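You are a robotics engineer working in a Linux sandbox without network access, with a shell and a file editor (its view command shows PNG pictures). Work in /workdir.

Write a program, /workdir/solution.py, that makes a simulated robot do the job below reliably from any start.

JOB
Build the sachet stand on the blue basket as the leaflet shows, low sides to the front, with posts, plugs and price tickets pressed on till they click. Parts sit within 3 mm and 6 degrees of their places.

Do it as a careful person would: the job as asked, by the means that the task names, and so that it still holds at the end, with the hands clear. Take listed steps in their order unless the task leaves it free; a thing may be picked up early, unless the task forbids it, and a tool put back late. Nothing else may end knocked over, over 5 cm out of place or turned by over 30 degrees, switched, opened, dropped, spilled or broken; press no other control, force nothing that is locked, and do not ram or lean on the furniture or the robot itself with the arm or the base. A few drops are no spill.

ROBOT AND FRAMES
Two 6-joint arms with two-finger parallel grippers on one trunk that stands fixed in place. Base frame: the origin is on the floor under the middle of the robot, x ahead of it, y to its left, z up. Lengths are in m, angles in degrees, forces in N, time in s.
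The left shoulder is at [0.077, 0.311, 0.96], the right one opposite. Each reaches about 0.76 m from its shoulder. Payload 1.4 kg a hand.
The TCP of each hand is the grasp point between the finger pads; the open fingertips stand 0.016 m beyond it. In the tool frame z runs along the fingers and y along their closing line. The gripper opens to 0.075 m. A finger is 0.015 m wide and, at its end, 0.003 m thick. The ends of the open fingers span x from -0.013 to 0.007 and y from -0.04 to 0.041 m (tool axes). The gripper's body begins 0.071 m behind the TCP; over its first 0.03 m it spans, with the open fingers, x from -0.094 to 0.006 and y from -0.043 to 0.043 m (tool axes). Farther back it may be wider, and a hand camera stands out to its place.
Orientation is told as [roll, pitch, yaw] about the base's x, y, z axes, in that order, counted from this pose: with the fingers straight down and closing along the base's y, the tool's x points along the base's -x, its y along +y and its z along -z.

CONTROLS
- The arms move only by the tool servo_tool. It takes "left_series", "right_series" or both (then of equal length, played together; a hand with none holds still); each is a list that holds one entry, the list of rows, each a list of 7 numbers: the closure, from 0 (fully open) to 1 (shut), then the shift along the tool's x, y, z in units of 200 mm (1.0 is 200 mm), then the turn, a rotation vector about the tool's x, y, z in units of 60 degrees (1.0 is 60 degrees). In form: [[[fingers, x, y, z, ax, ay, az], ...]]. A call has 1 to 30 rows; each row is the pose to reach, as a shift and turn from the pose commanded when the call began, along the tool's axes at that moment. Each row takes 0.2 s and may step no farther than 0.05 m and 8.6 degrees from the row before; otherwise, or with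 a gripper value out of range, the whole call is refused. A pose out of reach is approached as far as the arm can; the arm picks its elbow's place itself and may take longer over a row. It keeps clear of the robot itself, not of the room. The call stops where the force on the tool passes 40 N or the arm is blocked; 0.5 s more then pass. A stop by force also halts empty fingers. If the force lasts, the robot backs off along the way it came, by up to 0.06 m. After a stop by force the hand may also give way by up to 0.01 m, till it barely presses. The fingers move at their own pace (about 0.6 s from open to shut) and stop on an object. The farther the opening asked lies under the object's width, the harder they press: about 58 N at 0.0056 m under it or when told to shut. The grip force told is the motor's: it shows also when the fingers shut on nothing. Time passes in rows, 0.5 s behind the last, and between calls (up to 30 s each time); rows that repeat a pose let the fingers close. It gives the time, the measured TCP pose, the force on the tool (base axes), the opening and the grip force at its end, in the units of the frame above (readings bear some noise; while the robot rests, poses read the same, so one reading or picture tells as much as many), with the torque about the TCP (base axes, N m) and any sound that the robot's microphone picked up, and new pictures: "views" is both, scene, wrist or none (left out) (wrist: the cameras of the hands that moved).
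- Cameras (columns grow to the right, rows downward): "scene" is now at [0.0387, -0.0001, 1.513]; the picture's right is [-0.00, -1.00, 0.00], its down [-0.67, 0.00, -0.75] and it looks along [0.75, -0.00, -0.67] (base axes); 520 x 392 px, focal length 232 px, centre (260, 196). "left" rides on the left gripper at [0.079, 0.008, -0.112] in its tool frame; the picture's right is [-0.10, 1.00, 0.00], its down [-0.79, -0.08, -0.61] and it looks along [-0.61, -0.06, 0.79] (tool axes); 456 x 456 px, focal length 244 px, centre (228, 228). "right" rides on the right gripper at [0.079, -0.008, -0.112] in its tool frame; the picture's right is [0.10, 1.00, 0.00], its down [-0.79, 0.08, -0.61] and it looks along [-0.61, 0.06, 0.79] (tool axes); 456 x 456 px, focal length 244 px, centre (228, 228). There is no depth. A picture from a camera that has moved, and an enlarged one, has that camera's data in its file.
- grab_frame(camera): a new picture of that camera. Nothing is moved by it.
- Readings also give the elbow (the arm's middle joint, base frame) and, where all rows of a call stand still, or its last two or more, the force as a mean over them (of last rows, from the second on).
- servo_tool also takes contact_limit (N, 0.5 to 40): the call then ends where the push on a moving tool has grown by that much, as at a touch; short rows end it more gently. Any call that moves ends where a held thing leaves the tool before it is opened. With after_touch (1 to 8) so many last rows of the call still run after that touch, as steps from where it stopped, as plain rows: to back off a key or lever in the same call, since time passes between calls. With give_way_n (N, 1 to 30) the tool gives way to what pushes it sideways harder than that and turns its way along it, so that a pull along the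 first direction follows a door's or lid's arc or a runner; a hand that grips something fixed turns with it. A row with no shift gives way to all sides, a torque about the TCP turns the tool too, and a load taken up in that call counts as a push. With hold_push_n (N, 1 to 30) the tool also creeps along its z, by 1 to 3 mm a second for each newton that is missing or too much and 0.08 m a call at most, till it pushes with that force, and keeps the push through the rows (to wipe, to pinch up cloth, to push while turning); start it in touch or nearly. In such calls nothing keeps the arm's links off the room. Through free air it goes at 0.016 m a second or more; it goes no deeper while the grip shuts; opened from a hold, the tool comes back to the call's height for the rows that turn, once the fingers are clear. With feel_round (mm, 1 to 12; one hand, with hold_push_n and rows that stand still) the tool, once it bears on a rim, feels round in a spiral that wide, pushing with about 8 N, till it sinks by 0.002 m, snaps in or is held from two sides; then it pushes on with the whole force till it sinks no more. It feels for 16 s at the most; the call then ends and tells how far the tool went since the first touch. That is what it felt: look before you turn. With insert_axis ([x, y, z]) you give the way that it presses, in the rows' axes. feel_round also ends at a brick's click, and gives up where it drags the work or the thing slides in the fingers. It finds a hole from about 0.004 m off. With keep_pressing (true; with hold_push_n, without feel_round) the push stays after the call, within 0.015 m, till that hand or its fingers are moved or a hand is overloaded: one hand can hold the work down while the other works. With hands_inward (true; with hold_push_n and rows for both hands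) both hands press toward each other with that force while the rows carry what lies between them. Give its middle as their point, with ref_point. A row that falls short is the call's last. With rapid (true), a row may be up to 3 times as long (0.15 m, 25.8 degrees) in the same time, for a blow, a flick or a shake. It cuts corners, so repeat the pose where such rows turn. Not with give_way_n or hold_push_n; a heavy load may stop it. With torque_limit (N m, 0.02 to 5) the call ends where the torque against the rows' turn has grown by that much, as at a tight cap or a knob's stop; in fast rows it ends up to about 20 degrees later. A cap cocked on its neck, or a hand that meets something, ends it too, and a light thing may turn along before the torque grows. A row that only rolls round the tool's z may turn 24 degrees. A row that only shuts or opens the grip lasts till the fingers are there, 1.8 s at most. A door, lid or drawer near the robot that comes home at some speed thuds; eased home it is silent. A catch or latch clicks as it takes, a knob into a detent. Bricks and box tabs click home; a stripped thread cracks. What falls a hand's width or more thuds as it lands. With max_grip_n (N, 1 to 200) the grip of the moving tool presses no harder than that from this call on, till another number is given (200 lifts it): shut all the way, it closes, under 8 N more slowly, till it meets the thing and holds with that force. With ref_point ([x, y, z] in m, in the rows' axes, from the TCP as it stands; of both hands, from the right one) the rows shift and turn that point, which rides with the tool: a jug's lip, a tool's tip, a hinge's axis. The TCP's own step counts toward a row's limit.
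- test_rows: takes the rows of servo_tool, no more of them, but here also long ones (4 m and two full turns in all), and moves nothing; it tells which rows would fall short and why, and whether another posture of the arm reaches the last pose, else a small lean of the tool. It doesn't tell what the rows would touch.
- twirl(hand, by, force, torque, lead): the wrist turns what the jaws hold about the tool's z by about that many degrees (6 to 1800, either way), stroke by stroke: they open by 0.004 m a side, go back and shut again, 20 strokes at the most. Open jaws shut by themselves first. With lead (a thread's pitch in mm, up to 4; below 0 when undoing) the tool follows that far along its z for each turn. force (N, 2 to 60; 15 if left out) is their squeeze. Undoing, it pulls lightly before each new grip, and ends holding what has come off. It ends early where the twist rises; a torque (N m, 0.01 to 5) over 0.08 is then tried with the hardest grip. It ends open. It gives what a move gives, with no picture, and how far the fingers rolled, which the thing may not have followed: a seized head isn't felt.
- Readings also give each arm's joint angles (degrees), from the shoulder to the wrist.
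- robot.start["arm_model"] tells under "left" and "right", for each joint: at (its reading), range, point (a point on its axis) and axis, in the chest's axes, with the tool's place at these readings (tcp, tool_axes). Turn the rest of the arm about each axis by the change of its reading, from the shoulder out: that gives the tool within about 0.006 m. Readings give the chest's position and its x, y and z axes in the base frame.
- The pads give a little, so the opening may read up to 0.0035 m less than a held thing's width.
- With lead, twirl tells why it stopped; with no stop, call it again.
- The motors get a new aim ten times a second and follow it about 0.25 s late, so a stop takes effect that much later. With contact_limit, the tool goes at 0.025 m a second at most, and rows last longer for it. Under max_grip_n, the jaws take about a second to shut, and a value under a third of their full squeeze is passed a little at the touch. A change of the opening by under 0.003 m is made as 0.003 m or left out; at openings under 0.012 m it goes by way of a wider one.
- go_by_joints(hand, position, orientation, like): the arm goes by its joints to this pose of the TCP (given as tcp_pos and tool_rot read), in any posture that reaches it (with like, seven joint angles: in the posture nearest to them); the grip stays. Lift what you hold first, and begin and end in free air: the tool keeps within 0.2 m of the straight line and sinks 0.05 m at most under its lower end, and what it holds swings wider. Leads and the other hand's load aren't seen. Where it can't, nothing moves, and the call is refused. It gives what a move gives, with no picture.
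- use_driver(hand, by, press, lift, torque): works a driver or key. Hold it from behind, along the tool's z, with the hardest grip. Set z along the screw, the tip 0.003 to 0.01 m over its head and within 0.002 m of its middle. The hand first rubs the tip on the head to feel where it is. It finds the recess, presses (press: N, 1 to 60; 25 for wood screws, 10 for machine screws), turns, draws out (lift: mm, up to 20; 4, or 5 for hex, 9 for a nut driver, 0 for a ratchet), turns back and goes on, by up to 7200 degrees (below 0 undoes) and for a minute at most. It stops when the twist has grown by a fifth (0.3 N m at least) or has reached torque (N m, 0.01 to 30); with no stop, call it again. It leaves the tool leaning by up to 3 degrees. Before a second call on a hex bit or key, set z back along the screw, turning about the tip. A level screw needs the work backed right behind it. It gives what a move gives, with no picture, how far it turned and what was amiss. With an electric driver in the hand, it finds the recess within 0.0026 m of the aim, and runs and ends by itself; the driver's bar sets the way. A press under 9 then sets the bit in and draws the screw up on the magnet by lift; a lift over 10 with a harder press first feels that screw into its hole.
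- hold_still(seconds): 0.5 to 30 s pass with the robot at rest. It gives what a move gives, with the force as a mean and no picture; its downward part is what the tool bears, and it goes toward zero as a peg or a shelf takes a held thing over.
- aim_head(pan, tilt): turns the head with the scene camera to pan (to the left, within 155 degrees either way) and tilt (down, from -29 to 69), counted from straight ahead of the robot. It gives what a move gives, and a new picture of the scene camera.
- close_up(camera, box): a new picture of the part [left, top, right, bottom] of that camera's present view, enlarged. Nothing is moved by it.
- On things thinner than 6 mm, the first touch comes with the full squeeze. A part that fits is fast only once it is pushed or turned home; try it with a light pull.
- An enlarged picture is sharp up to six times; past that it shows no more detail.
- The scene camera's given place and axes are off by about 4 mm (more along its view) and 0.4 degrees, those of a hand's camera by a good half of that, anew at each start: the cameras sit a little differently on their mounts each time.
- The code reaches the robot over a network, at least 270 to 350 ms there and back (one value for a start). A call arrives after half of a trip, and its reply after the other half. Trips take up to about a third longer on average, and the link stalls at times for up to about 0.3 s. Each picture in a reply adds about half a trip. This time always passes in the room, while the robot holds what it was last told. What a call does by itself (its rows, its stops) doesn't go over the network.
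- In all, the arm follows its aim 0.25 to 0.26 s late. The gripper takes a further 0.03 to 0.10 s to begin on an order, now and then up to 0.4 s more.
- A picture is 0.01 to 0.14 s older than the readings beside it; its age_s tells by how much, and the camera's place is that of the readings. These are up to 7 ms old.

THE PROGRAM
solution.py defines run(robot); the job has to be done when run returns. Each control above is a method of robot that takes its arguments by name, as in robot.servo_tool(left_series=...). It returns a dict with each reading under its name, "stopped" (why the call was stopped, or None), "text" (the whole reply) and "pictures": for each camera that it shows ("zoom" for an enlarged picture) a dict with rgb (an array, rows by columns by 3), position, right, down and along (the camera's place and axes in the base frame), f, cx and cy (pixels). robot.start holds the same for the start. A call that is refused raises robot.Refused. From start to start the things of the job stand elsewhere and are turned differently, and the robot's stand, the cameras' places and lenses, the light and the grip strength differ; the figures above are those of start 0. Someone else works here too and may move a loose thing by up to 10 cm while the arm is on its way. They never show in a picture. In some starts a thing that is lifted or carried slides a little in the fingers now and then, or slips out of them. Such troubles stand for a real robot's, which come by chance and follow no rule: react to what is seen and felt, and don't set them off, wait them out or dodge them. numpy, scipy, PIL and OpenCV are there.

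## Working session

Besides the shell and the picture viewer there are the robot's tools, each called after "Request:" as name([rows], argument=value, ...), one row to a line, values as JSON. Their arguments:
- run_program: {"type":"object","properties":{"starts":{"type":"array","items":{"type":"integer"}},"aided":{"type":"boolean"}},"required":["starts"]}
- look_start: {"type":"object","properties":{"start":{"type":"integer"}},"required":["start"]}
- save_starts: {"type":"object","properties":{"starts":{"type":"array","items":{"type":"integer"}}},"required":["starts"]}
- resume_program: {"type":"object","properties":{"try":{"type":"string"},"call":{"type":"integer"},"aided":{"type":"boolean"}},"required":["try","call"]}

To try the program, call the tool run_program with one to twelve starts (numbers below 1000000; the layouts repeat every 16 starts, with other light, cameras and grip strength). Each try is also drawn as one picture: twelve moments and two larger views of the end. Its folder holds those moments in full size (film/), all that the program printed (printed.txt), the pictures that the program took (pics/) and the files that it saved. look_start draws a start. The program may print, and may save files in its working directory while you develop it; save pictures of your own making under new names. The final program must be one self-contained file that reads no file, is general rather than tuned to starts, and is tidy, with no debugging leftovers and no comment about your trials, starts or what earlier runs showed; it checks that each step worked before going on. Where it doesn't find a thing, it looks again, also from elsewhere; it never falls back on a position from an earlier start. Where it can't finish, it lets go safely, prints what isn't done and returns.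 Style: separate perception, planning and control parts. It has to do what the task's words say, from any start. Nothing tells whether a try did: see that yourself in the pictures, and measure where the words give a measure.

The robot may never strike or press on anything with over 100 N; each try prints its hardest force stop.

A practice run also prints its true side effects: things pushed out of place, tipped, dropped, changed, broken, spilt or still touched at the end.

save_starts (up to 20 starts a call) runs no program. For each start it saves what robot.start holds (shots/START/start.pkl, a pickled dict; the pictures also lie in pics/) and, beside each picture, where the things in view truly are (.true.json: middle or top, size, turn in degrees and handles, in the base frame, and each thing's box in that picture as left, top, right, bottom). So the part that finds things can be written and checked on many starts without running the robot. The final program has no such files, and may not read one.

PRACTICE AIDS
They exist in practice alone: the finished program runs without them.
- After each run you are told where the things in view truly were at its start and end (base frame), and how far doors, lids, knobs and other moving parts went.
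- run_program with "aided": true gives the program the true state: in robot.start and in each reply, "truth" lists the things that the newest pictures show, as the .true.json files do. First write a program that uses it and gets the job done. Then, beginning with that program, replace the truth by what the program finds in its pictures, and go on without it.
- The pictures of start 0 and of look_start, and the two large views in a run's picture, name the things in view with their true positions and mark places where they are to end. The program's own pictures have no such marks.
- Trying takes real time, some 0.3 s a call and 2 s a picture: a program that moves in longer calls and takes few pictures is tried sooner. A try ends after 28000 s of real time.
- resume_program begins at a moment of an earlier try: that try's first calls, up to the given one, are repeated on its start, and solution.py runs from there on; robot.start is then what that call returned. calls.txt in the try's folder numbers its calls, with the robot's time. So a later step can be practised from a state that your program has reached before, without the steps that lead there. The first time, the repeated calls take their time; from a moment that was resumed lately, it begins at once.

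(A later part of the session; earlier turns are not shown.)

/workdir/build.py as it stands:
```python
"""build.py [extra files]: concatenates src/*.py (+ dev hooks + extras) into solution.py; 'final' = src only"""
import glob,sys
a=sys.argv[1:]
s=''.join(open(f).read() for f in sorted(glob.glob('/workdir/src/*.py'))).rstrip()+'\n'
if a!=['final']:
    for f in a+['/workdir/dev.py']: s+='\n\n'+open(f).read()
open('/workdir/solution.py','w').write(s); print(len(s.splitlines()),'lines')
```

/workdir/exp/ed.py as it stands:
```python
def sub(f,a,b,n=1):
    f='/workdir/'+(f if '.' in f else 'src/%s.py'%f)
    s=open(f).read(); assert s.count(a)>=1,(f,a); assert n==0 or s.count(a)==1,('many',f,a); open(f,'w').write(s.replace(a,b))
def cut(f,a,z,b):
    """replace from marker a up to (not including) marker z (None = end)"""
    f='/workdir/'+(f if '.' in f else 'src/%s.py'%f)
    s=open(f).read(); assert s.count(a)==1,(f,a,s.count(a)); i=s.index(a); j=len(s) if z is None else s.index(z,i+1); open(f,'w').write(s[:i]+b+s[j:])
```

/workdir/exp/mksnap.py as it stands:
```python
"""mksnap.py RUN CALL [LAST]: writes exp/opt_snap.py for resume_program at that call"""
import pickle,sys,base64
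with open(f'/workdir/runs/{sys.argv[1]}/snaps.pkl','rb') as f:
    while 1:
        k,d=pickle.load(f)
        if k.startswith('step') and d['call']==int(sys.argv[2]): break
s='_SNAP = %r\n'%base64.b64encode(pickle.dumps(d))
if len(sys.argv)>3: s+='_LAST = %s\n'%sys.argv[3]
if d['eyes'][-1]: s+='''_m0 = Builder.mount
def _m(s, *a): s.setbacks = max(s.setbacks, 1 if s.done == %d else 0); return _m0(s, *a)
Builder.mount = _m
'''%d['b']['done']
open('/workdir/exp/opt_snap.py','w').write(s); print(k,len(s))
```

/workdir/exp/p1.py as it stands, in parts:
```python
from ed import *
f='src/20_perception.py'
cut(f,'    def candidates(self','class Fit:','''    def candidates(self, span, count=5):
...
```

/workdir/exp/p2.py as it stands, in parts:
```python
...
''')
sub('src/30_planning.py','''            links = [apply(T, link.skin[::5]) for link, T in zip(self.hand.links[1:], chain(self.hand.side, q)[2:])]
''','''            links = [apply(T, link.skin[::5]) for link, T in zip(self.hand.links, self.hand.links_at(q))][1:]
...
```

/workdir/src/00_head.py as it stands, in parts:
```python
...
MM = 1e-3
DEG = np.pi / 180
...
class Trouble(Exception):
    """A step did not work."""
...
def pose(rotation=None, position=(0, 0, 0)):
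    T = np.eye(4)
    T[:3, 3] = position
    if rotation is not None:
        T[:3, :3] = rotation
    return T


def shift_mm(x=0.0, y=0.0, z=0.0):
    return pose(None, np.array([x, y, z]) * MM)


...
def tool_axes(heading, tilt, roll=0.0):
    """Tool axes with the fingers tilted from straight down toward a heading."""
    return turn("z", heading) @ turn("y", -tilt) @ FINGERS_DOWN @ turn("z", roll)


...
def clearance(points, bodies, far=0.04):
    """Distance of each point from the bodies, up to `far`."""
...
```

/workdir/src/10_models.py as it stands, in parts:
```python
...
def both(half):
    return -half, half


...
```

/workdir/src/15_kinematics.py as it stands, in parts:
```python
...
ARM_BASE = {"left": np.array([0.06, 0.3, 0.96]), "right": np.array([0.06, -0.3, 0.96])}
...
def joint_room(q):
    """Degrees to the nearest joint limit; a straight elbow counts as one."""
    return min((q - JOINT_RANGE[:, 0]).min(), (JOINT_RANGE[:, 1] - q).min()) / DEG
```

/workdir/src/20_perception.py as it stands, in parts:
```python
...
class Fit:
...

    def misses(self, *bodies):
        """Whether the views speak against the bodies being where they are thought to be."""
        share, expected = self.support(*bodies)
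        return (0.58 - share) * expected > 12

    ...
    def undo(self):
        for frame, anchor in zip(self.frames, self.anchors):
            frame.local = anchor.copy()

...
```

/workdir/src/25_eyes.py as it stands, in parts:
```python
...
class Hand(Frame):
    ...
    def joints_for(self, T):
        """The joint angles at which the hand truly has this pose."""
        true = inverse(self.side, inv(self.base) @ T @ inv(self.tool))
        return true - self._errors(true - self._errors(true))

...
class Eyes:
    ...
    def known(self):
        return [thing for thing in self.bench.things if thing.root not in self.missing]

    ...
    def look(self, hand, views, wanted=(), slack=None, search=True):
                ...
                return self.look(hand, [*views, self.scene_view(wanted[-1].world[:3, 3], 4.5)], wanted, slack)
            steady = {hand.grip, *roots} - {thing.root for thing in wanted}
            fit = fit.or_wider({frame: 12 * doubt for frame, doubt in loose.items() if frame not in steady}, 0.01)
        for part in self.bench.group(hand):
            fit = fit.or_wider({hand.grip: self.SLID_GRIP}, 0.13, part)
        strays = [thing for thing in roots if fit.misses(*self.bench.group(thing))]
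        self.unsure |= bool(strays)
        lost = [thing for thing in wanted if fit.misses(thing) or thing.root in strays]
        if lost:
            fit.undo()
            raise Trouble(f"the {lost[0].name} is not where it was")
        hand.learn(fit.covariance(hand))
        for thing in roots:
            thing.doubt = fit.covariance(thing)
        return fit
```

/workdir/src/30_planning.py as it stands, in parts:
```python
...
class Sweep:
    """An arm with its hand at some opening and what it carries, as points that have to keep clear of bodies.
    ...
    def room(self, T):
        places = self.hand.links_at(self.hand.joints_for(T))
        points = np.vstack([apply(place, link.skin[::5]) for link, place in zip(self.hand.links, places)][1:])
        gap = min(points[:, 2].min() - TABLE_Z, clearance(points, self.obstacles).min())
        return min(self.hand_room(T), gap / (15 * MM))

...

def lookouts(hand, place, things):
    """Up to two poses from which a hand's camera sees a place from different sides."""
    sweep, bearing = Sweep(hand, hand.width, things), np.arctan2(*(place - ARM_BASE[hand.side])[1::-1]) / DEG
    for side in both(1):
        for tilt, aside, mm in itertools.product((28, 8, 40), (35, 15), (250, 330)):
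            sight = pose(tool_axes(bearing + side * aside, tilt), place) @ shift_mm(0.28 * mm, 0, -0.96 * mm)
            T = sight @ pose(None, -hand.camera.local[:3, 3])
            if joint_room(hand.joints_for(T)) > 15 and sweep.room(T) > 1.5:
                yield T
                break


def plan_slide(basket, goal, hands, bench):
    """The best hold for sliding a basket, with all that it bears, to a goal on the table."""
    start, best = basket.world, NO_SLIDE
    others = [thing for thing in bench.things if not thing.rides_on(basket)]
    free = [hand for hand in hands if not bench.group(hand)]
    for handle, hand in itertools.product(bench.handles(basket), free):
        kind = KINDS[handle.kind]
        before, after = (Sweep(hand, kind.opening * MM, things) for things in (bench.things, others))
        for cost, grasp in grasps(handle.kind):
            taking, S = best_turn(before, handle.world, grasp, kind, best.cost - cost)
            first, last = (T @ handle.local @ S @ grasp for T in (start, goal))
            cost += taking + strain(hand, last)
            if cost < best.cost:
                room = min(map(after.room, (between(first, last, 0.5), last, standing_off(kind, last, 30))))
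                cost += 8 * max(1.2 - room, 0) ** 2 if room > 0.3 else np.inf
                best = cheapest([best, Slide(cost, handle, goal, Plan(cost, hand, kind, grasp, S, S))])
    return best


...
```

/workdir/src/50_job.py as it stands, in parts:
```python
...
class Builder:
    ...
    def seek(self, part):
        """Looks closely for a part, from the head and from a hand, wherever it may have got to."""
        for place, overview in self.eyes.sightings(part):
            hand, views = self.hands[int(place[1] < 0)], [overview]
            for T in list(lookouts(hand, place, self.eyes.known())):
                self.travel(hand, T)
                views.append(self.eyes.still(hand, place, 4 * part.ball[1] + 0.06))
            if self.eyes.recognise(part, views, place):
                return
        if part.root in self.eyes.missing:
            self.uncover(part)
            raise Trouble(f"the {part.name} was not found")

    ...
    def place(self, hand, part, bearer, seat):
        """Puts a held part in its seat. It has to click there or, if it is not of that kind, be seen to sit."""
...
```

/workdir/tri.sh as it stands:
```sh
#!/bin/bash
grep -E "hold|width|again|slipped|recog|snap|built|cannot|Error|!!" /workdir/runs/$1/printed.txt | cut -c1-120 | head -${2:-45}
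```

View /tmp/m.png

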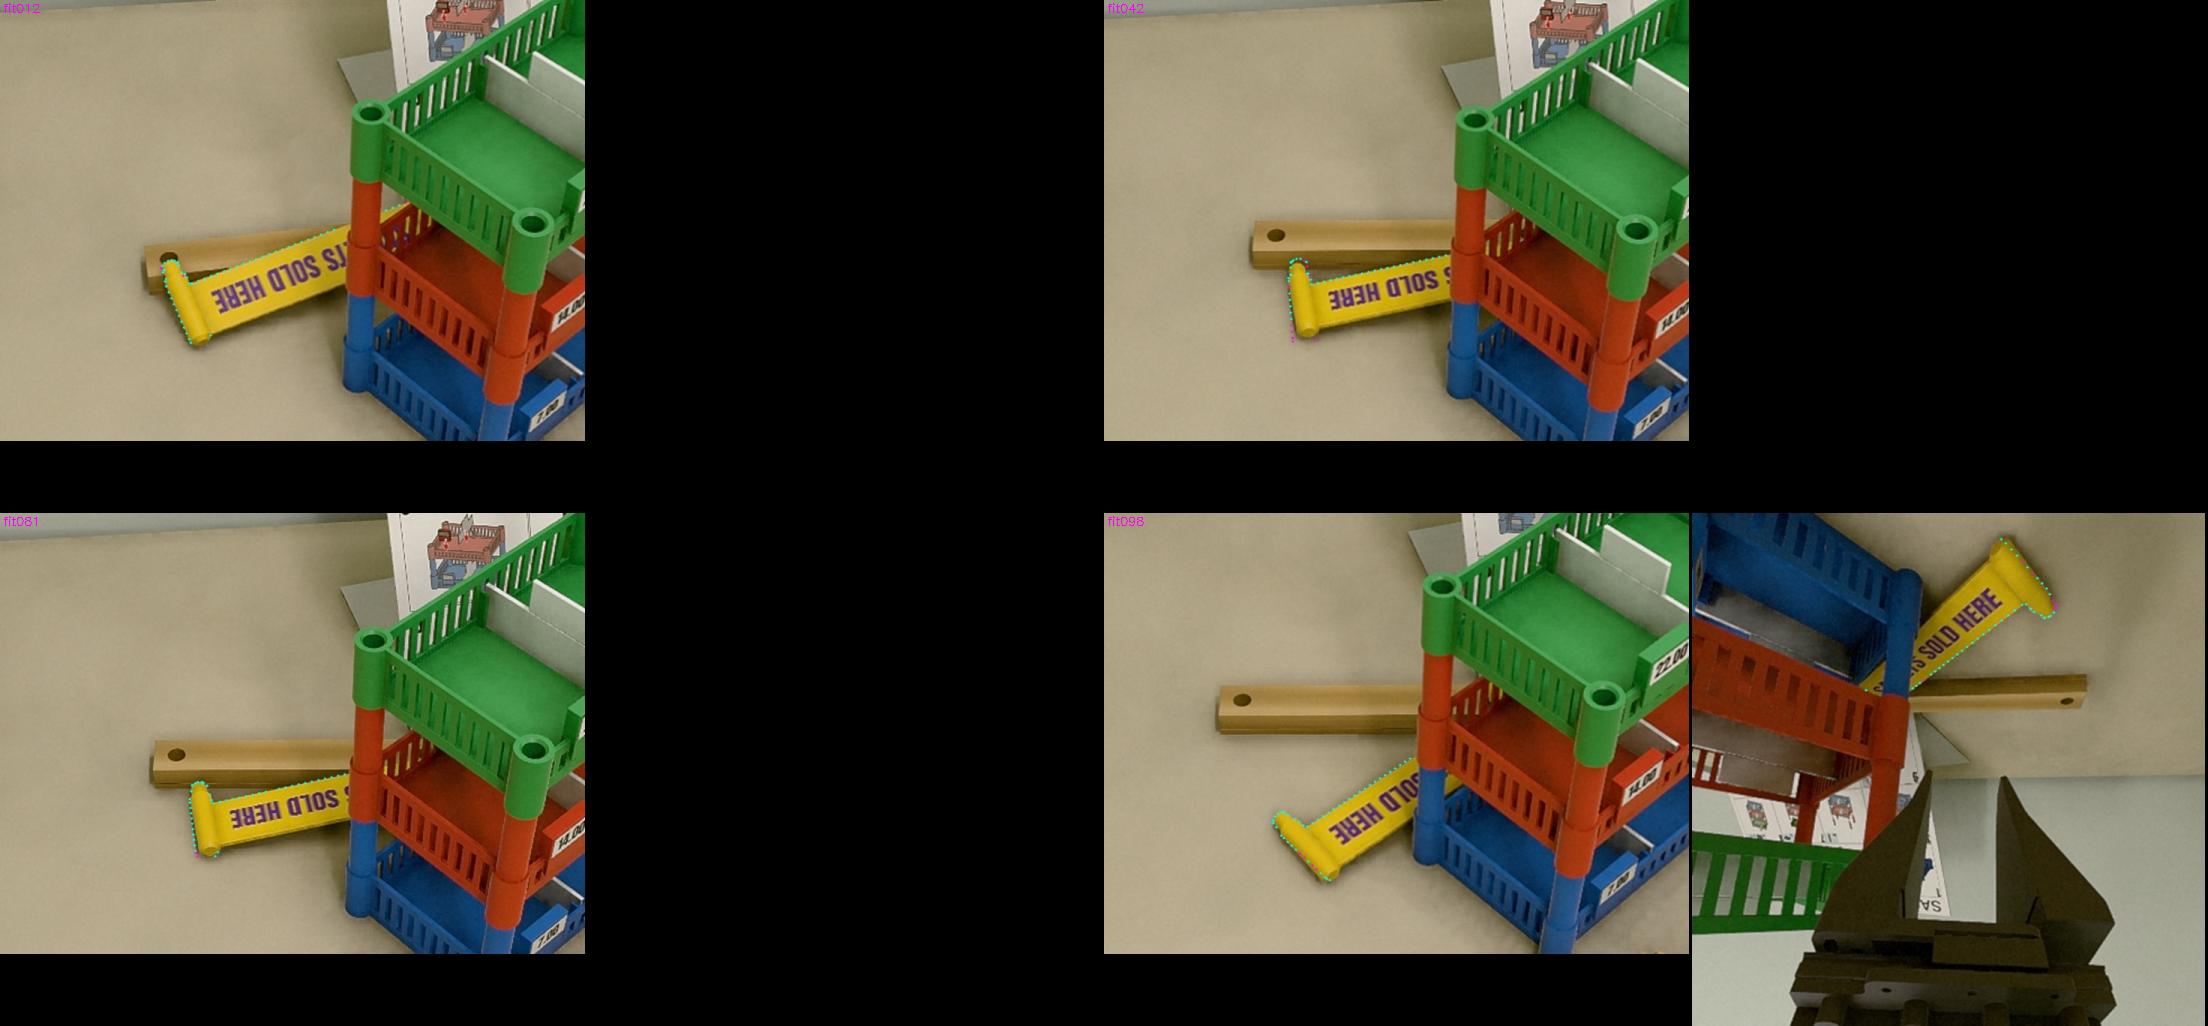

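```bash
cd /workdir && cat > /tmp/e.py <<'E'
from ed import *
cut('30_planning','def lookouts(','def plan_slide(','''def lookouts(hands, place, things):
    """Hands and poses from which their cameras have a free view of a place from different sides."""
    for hand, side in itertools.product(hands if place[1] > 0 else hands[::-1], both(1)):
        sweep, bearing = Sweep(hand, hand.width, things), np.arctan2(*(place - ARM_BASE[hand.side])[1::-1]) / DEG
        for tilt, aside, mm in itertools.product((28, 8, 40), (35, 15, 5), (250, 330)):
            sight = pose(tool_axes(bearing + side * aside, tilt), place) @ shift_mm(0.28 * mm, 0, -0.96 * mm)
            T = sight @ pose(None, -hand.camera.local[:3, 3])
            free = clearance(np.linspace(place, sight[:3, 3], 120)[20:], things).min() > 1.5 * MM
            if free and joint_room(hand.joints_for(T)) > 15 and sweep.room(T) > 1.5:
                yield hand, T
                break


''')
sub('50_job','''            hand, views = self.hands[int(place[1] < 0)], [overview]
            for T in list(lookouts(hand, place, self.eyes.known())):
''','''            views = [overview]
            for hand, T in list(lookouts(self.hands, place, self.eyes.known()))[:2]:
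''')
sub('25_eyes','''        if lost:
            fit.undo()
            raise Trouble(f"the {lost[0].name} is not where it was")
''','''        if lost or fit.misses(least=0.5):
            fit.undo()
            raise Trouble(f"the {lost[0].name if lost else 'kit'} is not where it was")
''')
sub('20_perception','''    def misses(self, *bodies):''','''    def misses(self, *bodies, least=0.58):''')
sub('20_perception','(0.58 - share) * expected > 12','(least - share) * expected > 12')
E
./py /tmp/e.py; cat runs/02[347]_*/printed.txt | grep -E "^   fit[0-9]+ c[0-9]+ p[0-9]+ [0-9.]+s 0\.[0-4].*\| (left|right) " | cut -c1-150 | head; ./py exp/mksnap.py 027_start161 665 17; ./py build.py exp/opt_snap.py
```

```text
   fit129 c491 p125 0.1s 0.48/79 | left [15.  -5.3 -6. ][1.6 2.7 0.8] | red ba 0.48/79 4.2
   fit130 c491 p125 0.1s 0.44/87 | left [17.8 -8.1 -5.3][1.7 0.3 0.8] | red ba 0.44/87 11.9
   fit131 c495 p126 0.0s 0.10/92 | left [-0.1 -0.4 -0.1][ 0. -0. -0.] | red ba 0.10/92 0.3
   fit132 c495 p126 0.1s 0.31/90 | left [12.6  0.6 -0.9][-0.1  1.5 -0. ] | red ba 0.31/90 4.7
   fit133 c495 p126 0.1s 0.30/91 | left [12.5  0.8  1.7][-0.2  1.2 -0.1] | red ba 0.30/91 2.3
   fit234 c981 p263 1.2s 0.37/756 | left [ 0.7  1.3 -1.1][-0.4  0.  -0.1] | blue b 0.21/593 6.3 | header 0.67/12 0.3 | post r 1.00/25 0.6 | ticket 0.9
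   fit140 c675 p190 0.1s 0.45/160 | right [ 1.6 -0.2 -0.2][ 0.   0.2 -0. ] | blue b 0.94/17 0.5 | header 0.26/90 0.9 | grip [-1.1  0.2 -0.1][-0.1 -2.7
step16 33131
2279 lines
```

Request:
resume_program(try="027_start161", call=665)

```text
start 161: the program ran to its end; ended at 2387 s after 229 calls; force stops 0; side effects: none; picture: runs/030_start161/film.png
truly, at the start (base frame, m): blue basket middle [0.613, -0.067, 0.762], turned -75.0 degrees; basket divider middle [0.481, -0.231, 0.774], turned -92.0 degrees; red basket middle [0.699, 0.212, 0.762], turned -79.0 degrees; basket divider middle [0.479, -0.271, 0.774], turned -92.0 degrees; green basket middle [0.691, -0.333, 0.762], turned -93.0 degrees; basket divider middle [0.478, -0.311, 0.774], turned -92.0 degrees; header sign middle [0.75, -0.063, 0.781], turned -89.0 degrees; blue price ticket middle [0.465, -0.008, 0.769], turned -87.0 degrees; blue post middle [0.5, 0.31, 0.788], turned -118.0 degrees; blue post middle [0.481, 0.274, 0.788], turned -118.0 degrees; blue post middle [0.463, 0.239, 0.788], turned -118.0 degrees; blue post middle [0.444, 0.204, 0.788], turned -118.0 degrees; red price ticket middle [0.458, 0.108, 0.769], turned -87.0 degrees; red post middle [0.539, 0.289, 0.788], turned -118.0 degrees; red post middle [0.52, 0.254, 0.788], turned -118.0 degrees; red post middle [0.502, 0.218, 0.788], turned -118.0 degrees
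truly, at the end (base frame, m): blue basket middle [0.588, -0.093, 0.762], turned -89.0 degrees; basket divider middle [0.586, -0.092, 0.97], turned -90.0 degrees; red basket middle [0.587, -0.092, 0.862], turned -90.0 degrees; basket divider middle [0.588, -0.092, 0.87], turned -90.0 degrees; green basket middle [0.587, -0.092, 0.962], turned -90.0 degrees; basket divider middle [0.588, -0.093, 0.77], turned -89.0 degrees; header sign middle [0.722, -0.074, 0.765], turned -76.0 degrees; blue price ticket middle [0.527, -0.048, 0.773], turned -89.0 degrees; blue post middle [0.527, 0.002, 0.812], turned -169.0 degrees; blue post middle [0.647, 0.003, 0.812], turned -160.0 degrees; blue post middle [0.528, -0.188, 0.812], turned -180.0 degrees; blue post middle [0.648, -0.187, 0.812], turned -168.0 degrees; red price ticket middle [0.527, -0.048, 0.873], turned -90.0 degrees; red post middle [0.526, 0.002, 0.912], turned -170.0 degrees; red post middle [0.646, 0.003, 0.912], turned -149.0 degrees; red post middle [0.528, -0.188, 0.912], turned -170.0 degrees
```

```bash
cd /workdir && ./tri.sh 030_start161 50
```

```text
   recognise c669 False 1 views [749. -71. 781.] -> [752. -70. 825.] lean 1 None
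   hold left blue pillar tilt 68 hd 0 [-9.  0.  4.] w 18 q [-46.  44. 112. -45. -37. -15.]
   width 0.0166
the yellow header was not found; looking again
   recognise c707 True 1 views [741. -71. 781.] -> [687. -69. 800.] lean 133 None
   hold left yellow header tilt 90 hd 120 [-9. -5. 42.] w 41 q [-28.  73.  66. -38.  23.  54.]
the yellow header is not where it was; looking again
   recognise c728 True 1 views [741. -70. 781.] -> [695. -74. 793.] lean 132 None
   hold left yellow header tilt 90 hd 130 [-11.  -7.  42.] w 41 q [-28.  75.  61. -34.  25.  54.]
the yellow header is not where it was; looking again
   recognise c749 True 1 views [740. -66. 781.] -> [690. -70. 798.] lean 133 None
   hold left yellow header tilt 90 hd 120 [-9. -5. 42.] w 41 q [-29.  73.  64. -34.  20.  55.]
the yellow header is not where it was; looking again
   recognise c770 True 1 views [740. -66. 781.] -> [714. -76. 774.] lean 113 None
   hold right yellow header tilt 50 hd -180 [-17. -95.  19.] w 16 q [30. 79. 41. -3. 12.  5.]
   width 0.0121
the fingers did not close on the yellow header; looking again
   recognise c801 True 2 views [740. -66. 781.] -> [716. -77. 767.] lean 110 None
   hold left yellow header tilt 50 hd -180 [-17. -95.  19.] w 16 q [-30.  85.  25.  12. -37. -27.]
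the yellow header is out of the left hand's reach; looking again
   recognise c818 True 1 views [740. -66. 781.] -> [680. -73. 803.] lean 132 None
   hold left yellow header tilt 90 hd 120 [-9. -5. 42.] w 41 q [-29.  70.  64. -28.  19.  56.]
   width 0.0
the fingers did not close on the yellow header; looking again
   recognise c849 True 1 views [740. -66. 781.] -> [689. -74. 794.] lean 132 None
   hold left yellow header tilt 90 hd 120 [-9. -5. 42.] w 41 q [-30.  73.  60. -24.  18.  58.]
cannot go on: the yellow header is not where it was
   hold left blue pillar tilt 64 hd 0 [-9.  0.  4.] w 18 q [-49.  59.  79. -27. -12.  -3.]
   width 0.017
```

```bash
cd /workdir && ls && wc -l src/* && diff -r src bak/src_026 | head -200
```

```text
bak
build.py
dev.py
exp
ln.sh
mont.py
pics
py
runs
shots
show.sh
solution.py
src
start0
tools.py
tri.sh
022 = aided drop test 0,6,9,11 after fix (no force stops); next folder 023
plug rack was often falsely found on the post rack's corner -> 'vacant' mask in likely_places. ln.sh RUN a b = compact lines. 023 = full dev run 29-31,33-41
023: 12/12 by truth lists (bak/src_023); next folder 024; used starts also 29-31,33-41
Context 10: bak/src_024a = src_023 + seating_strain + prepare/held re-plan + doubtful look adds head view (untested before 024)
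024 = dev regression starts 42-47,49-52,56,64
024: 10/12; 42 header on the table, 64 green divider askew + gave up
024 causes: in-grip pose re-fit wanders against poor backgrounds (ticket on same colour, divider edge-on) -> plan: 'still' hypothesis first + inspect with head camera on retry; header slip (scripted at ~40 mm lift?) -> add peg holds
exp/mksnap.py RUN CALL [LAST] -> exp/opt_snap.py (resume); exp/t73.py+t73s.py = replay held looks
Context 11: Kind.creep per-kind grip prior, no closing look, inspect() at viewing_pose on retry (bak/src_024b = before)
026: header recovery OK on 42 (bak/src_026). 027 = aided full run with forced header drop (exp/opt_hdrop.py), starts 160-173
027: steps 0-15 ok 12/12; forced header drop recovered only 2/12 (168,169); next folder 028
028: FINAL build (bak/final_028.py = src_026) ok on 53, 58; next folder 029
   262 src/00_head.py
   190 src/10_models.py
    59 src/15_kinematics.py
   316 src/20_perception.py
   102 src/22_fallen.py
   316 src/25_eyes.py
   345 src/30_planning.py
   156 src/40_control.py
   401 src/50_job.py
  2147 total
diff -r src/20_perception.py bak/src_026/20_perception.py
226c226
<     def misses(self, *bodies, least=0.58):
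---
>     def misses(self, *bodies):
229c229
<         return (least - share) * expected > 12
---
>         return (0.58 - share) * expected > 12
280c280
<                 at = edges.pixels[rows] + np.tensordot(cloud, moves @ modes.T, (1, 2))
---
>                 at = edges.pixels[rows] + (cloud @ (moves @ modes.T).reshape(-1, len(gains)).T).reshape(-1, len(rows), 2)
diff -r src/25_eyes.py bak/src_026/25_eyes.py
250,256d249
<     def share_hidden(self, part):
<         """How much of the table round the last known place of a part the stand hides from the head."""
<         view, (middle, radius) = View(self.whole, self.camera, 1.0), part.ball
<         grid = apply(part.world, middle)[:2] + np.mgrid[-1:1:7j, -1:1:15j].reshape(2, -1).T * (radius + 20 * MM)
<         pixels = view.project(np.c_[grid, np.full(len(grid), TABLE_Z)])[0]
<         return np.isfinite(view.cast(pixels, self.bench.group(self.bench.stand))[0]).mean()
< 
308c301
<         if lost or fit.misses(least=0.5):
---
>         if lost:
310c303
<             raise Trouble(f"the {lost[0].name if lost else 'kit'} is not where it was")
---
>             raise Trouble(f"the {lost[0].name} is not where it was")
diff -r src/30_planning.py bak/src_026/30_planning.py
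202,207c202,207
< def lookouts(hands, place, things):
<     """Hands and poses from which their cameras have a free view of a place from different sides."""
<     for hand, side in itertools.product(hands if place[1] > 0 else hands[::-1], both(1)):
<         sweep, bearing = Sweep(hand, hand.width, things), np.arctan2(*(place - ARM_BASE[hand.side])[1::-1]) / DEG
<         for tilt, aside, mm in itertools.product((28, 8, 40), (35, 15, 5), (250, 330)):
<             sight = pose(tool_axes(bearing + side * aside, tilt), place) @ shift_mm(0.28 * mm, 0, -0.96 * mm)
---
> def lookouts(hand, place, things):
>     """Up to two poses from which a hand's camera sees a place from different sides."""
>     sweep, bearing = Sweep(hand, hand.width, things), np.arctan2(*(place - ARM_BASE[hand.side])[1::-1]) / DEG
>     for side in both(1):
>         for tilt, aside, distance in itertools.product((28, 8, 40), (35, 15), (250, 330)):
>             sight = pose(tool_axes(bearing + side * aside, tilt), place) @ shift_mm(0.28 * distance, 0, -0.96 * distance)
209,211c209,210
<             free = clearance(np.linspace(place, sight[:3, 3], 120)[20:], things).min() > 1.5 * MM
<             if free and joint_room(hand.joints_for(T)) > 15 and sweep.room(T) > 1.5:
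<                 yield hand, T
---
>             if joint_room(hand.joints_for(T)) > 15 and sweep.room(T) > 1.5:
>                 yield T
219,220c218
<     free = [hand for hand in hands if not bench.group(hand)]
<     for handle, hand in itertools.product(bench.handles(basket), free):
---
>     for handle, hand in itertools.product(bench.handles(basket), [hand for hand in hands if not bench.group(hand)]):
diff -r src/50_job.py bak/src_026/50_job.py
117,118c117,118
<             views = [overview]
<             for hand, T in list(lookouts(self.hands, place, self.eyes.known()))[:2]:
---
>             hand, views = self.hands[int(place[1] < 0)], [overview]
>             for T in list(lookouts(hand, place, self.eyes.known())):
124d123
<             self.uncover(part)
127,135d125
<     def uncover(self, part):
<         """Slides the stand aside if it hides much of the table where a part was lost."""
<         def outlook(_limit=None):
<             return NO_PLAN._replace(cost=HARD_MOVE * self.eyes.share_hidden(part))
< 
<         slide = plan_help([self.bench.stand], outlook, self.hands, self.bench, outlook().cost, 0)
<         if slide.handle:
<             self.slide(slide)
< 
182,190c172,176
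<         for _ in range(4):
<             away = np.eye(4) if self.home is None else inv(self.home) @ stand.world
<             if np.linalg.norm(away[:3, 3]) < 35 * MM and abs(yaw_of(away)) < 18:
<                 return
<             goals = [between(stand.world, self.home, share) for share in (1, 0.5)]
<             slides = [slide for goal in goals if (slide := plan_slide(stand, goal, self.hands, self.bench)).handle]
<             if slides:
<                 self.slide(slides[0])
<         raise Trouble("the stand cannot be slid back")
---
>         if self.home is not None and np.linalg.norm((stand.world - self.home)[:3, 3]) > 35 * MM:
>             slide = plan_slide(stand, self.home, self.hands, self.bench)
>             if slide is NO_SLIDE:
>                 raise Trouble("the stand cannot be slid back")
>             self.slide(slide)
224c210,211
<         eyes.look(hand, [eyes.hand_view(hand)], [] if self.setbacks else [part], search=False)
---
>         fallen = part.parent is None and lean_of(part.world) > 45
>         eyes.look(hand, [eyes.hand_view(hand)], [] if fallen else [part], search=False)
```

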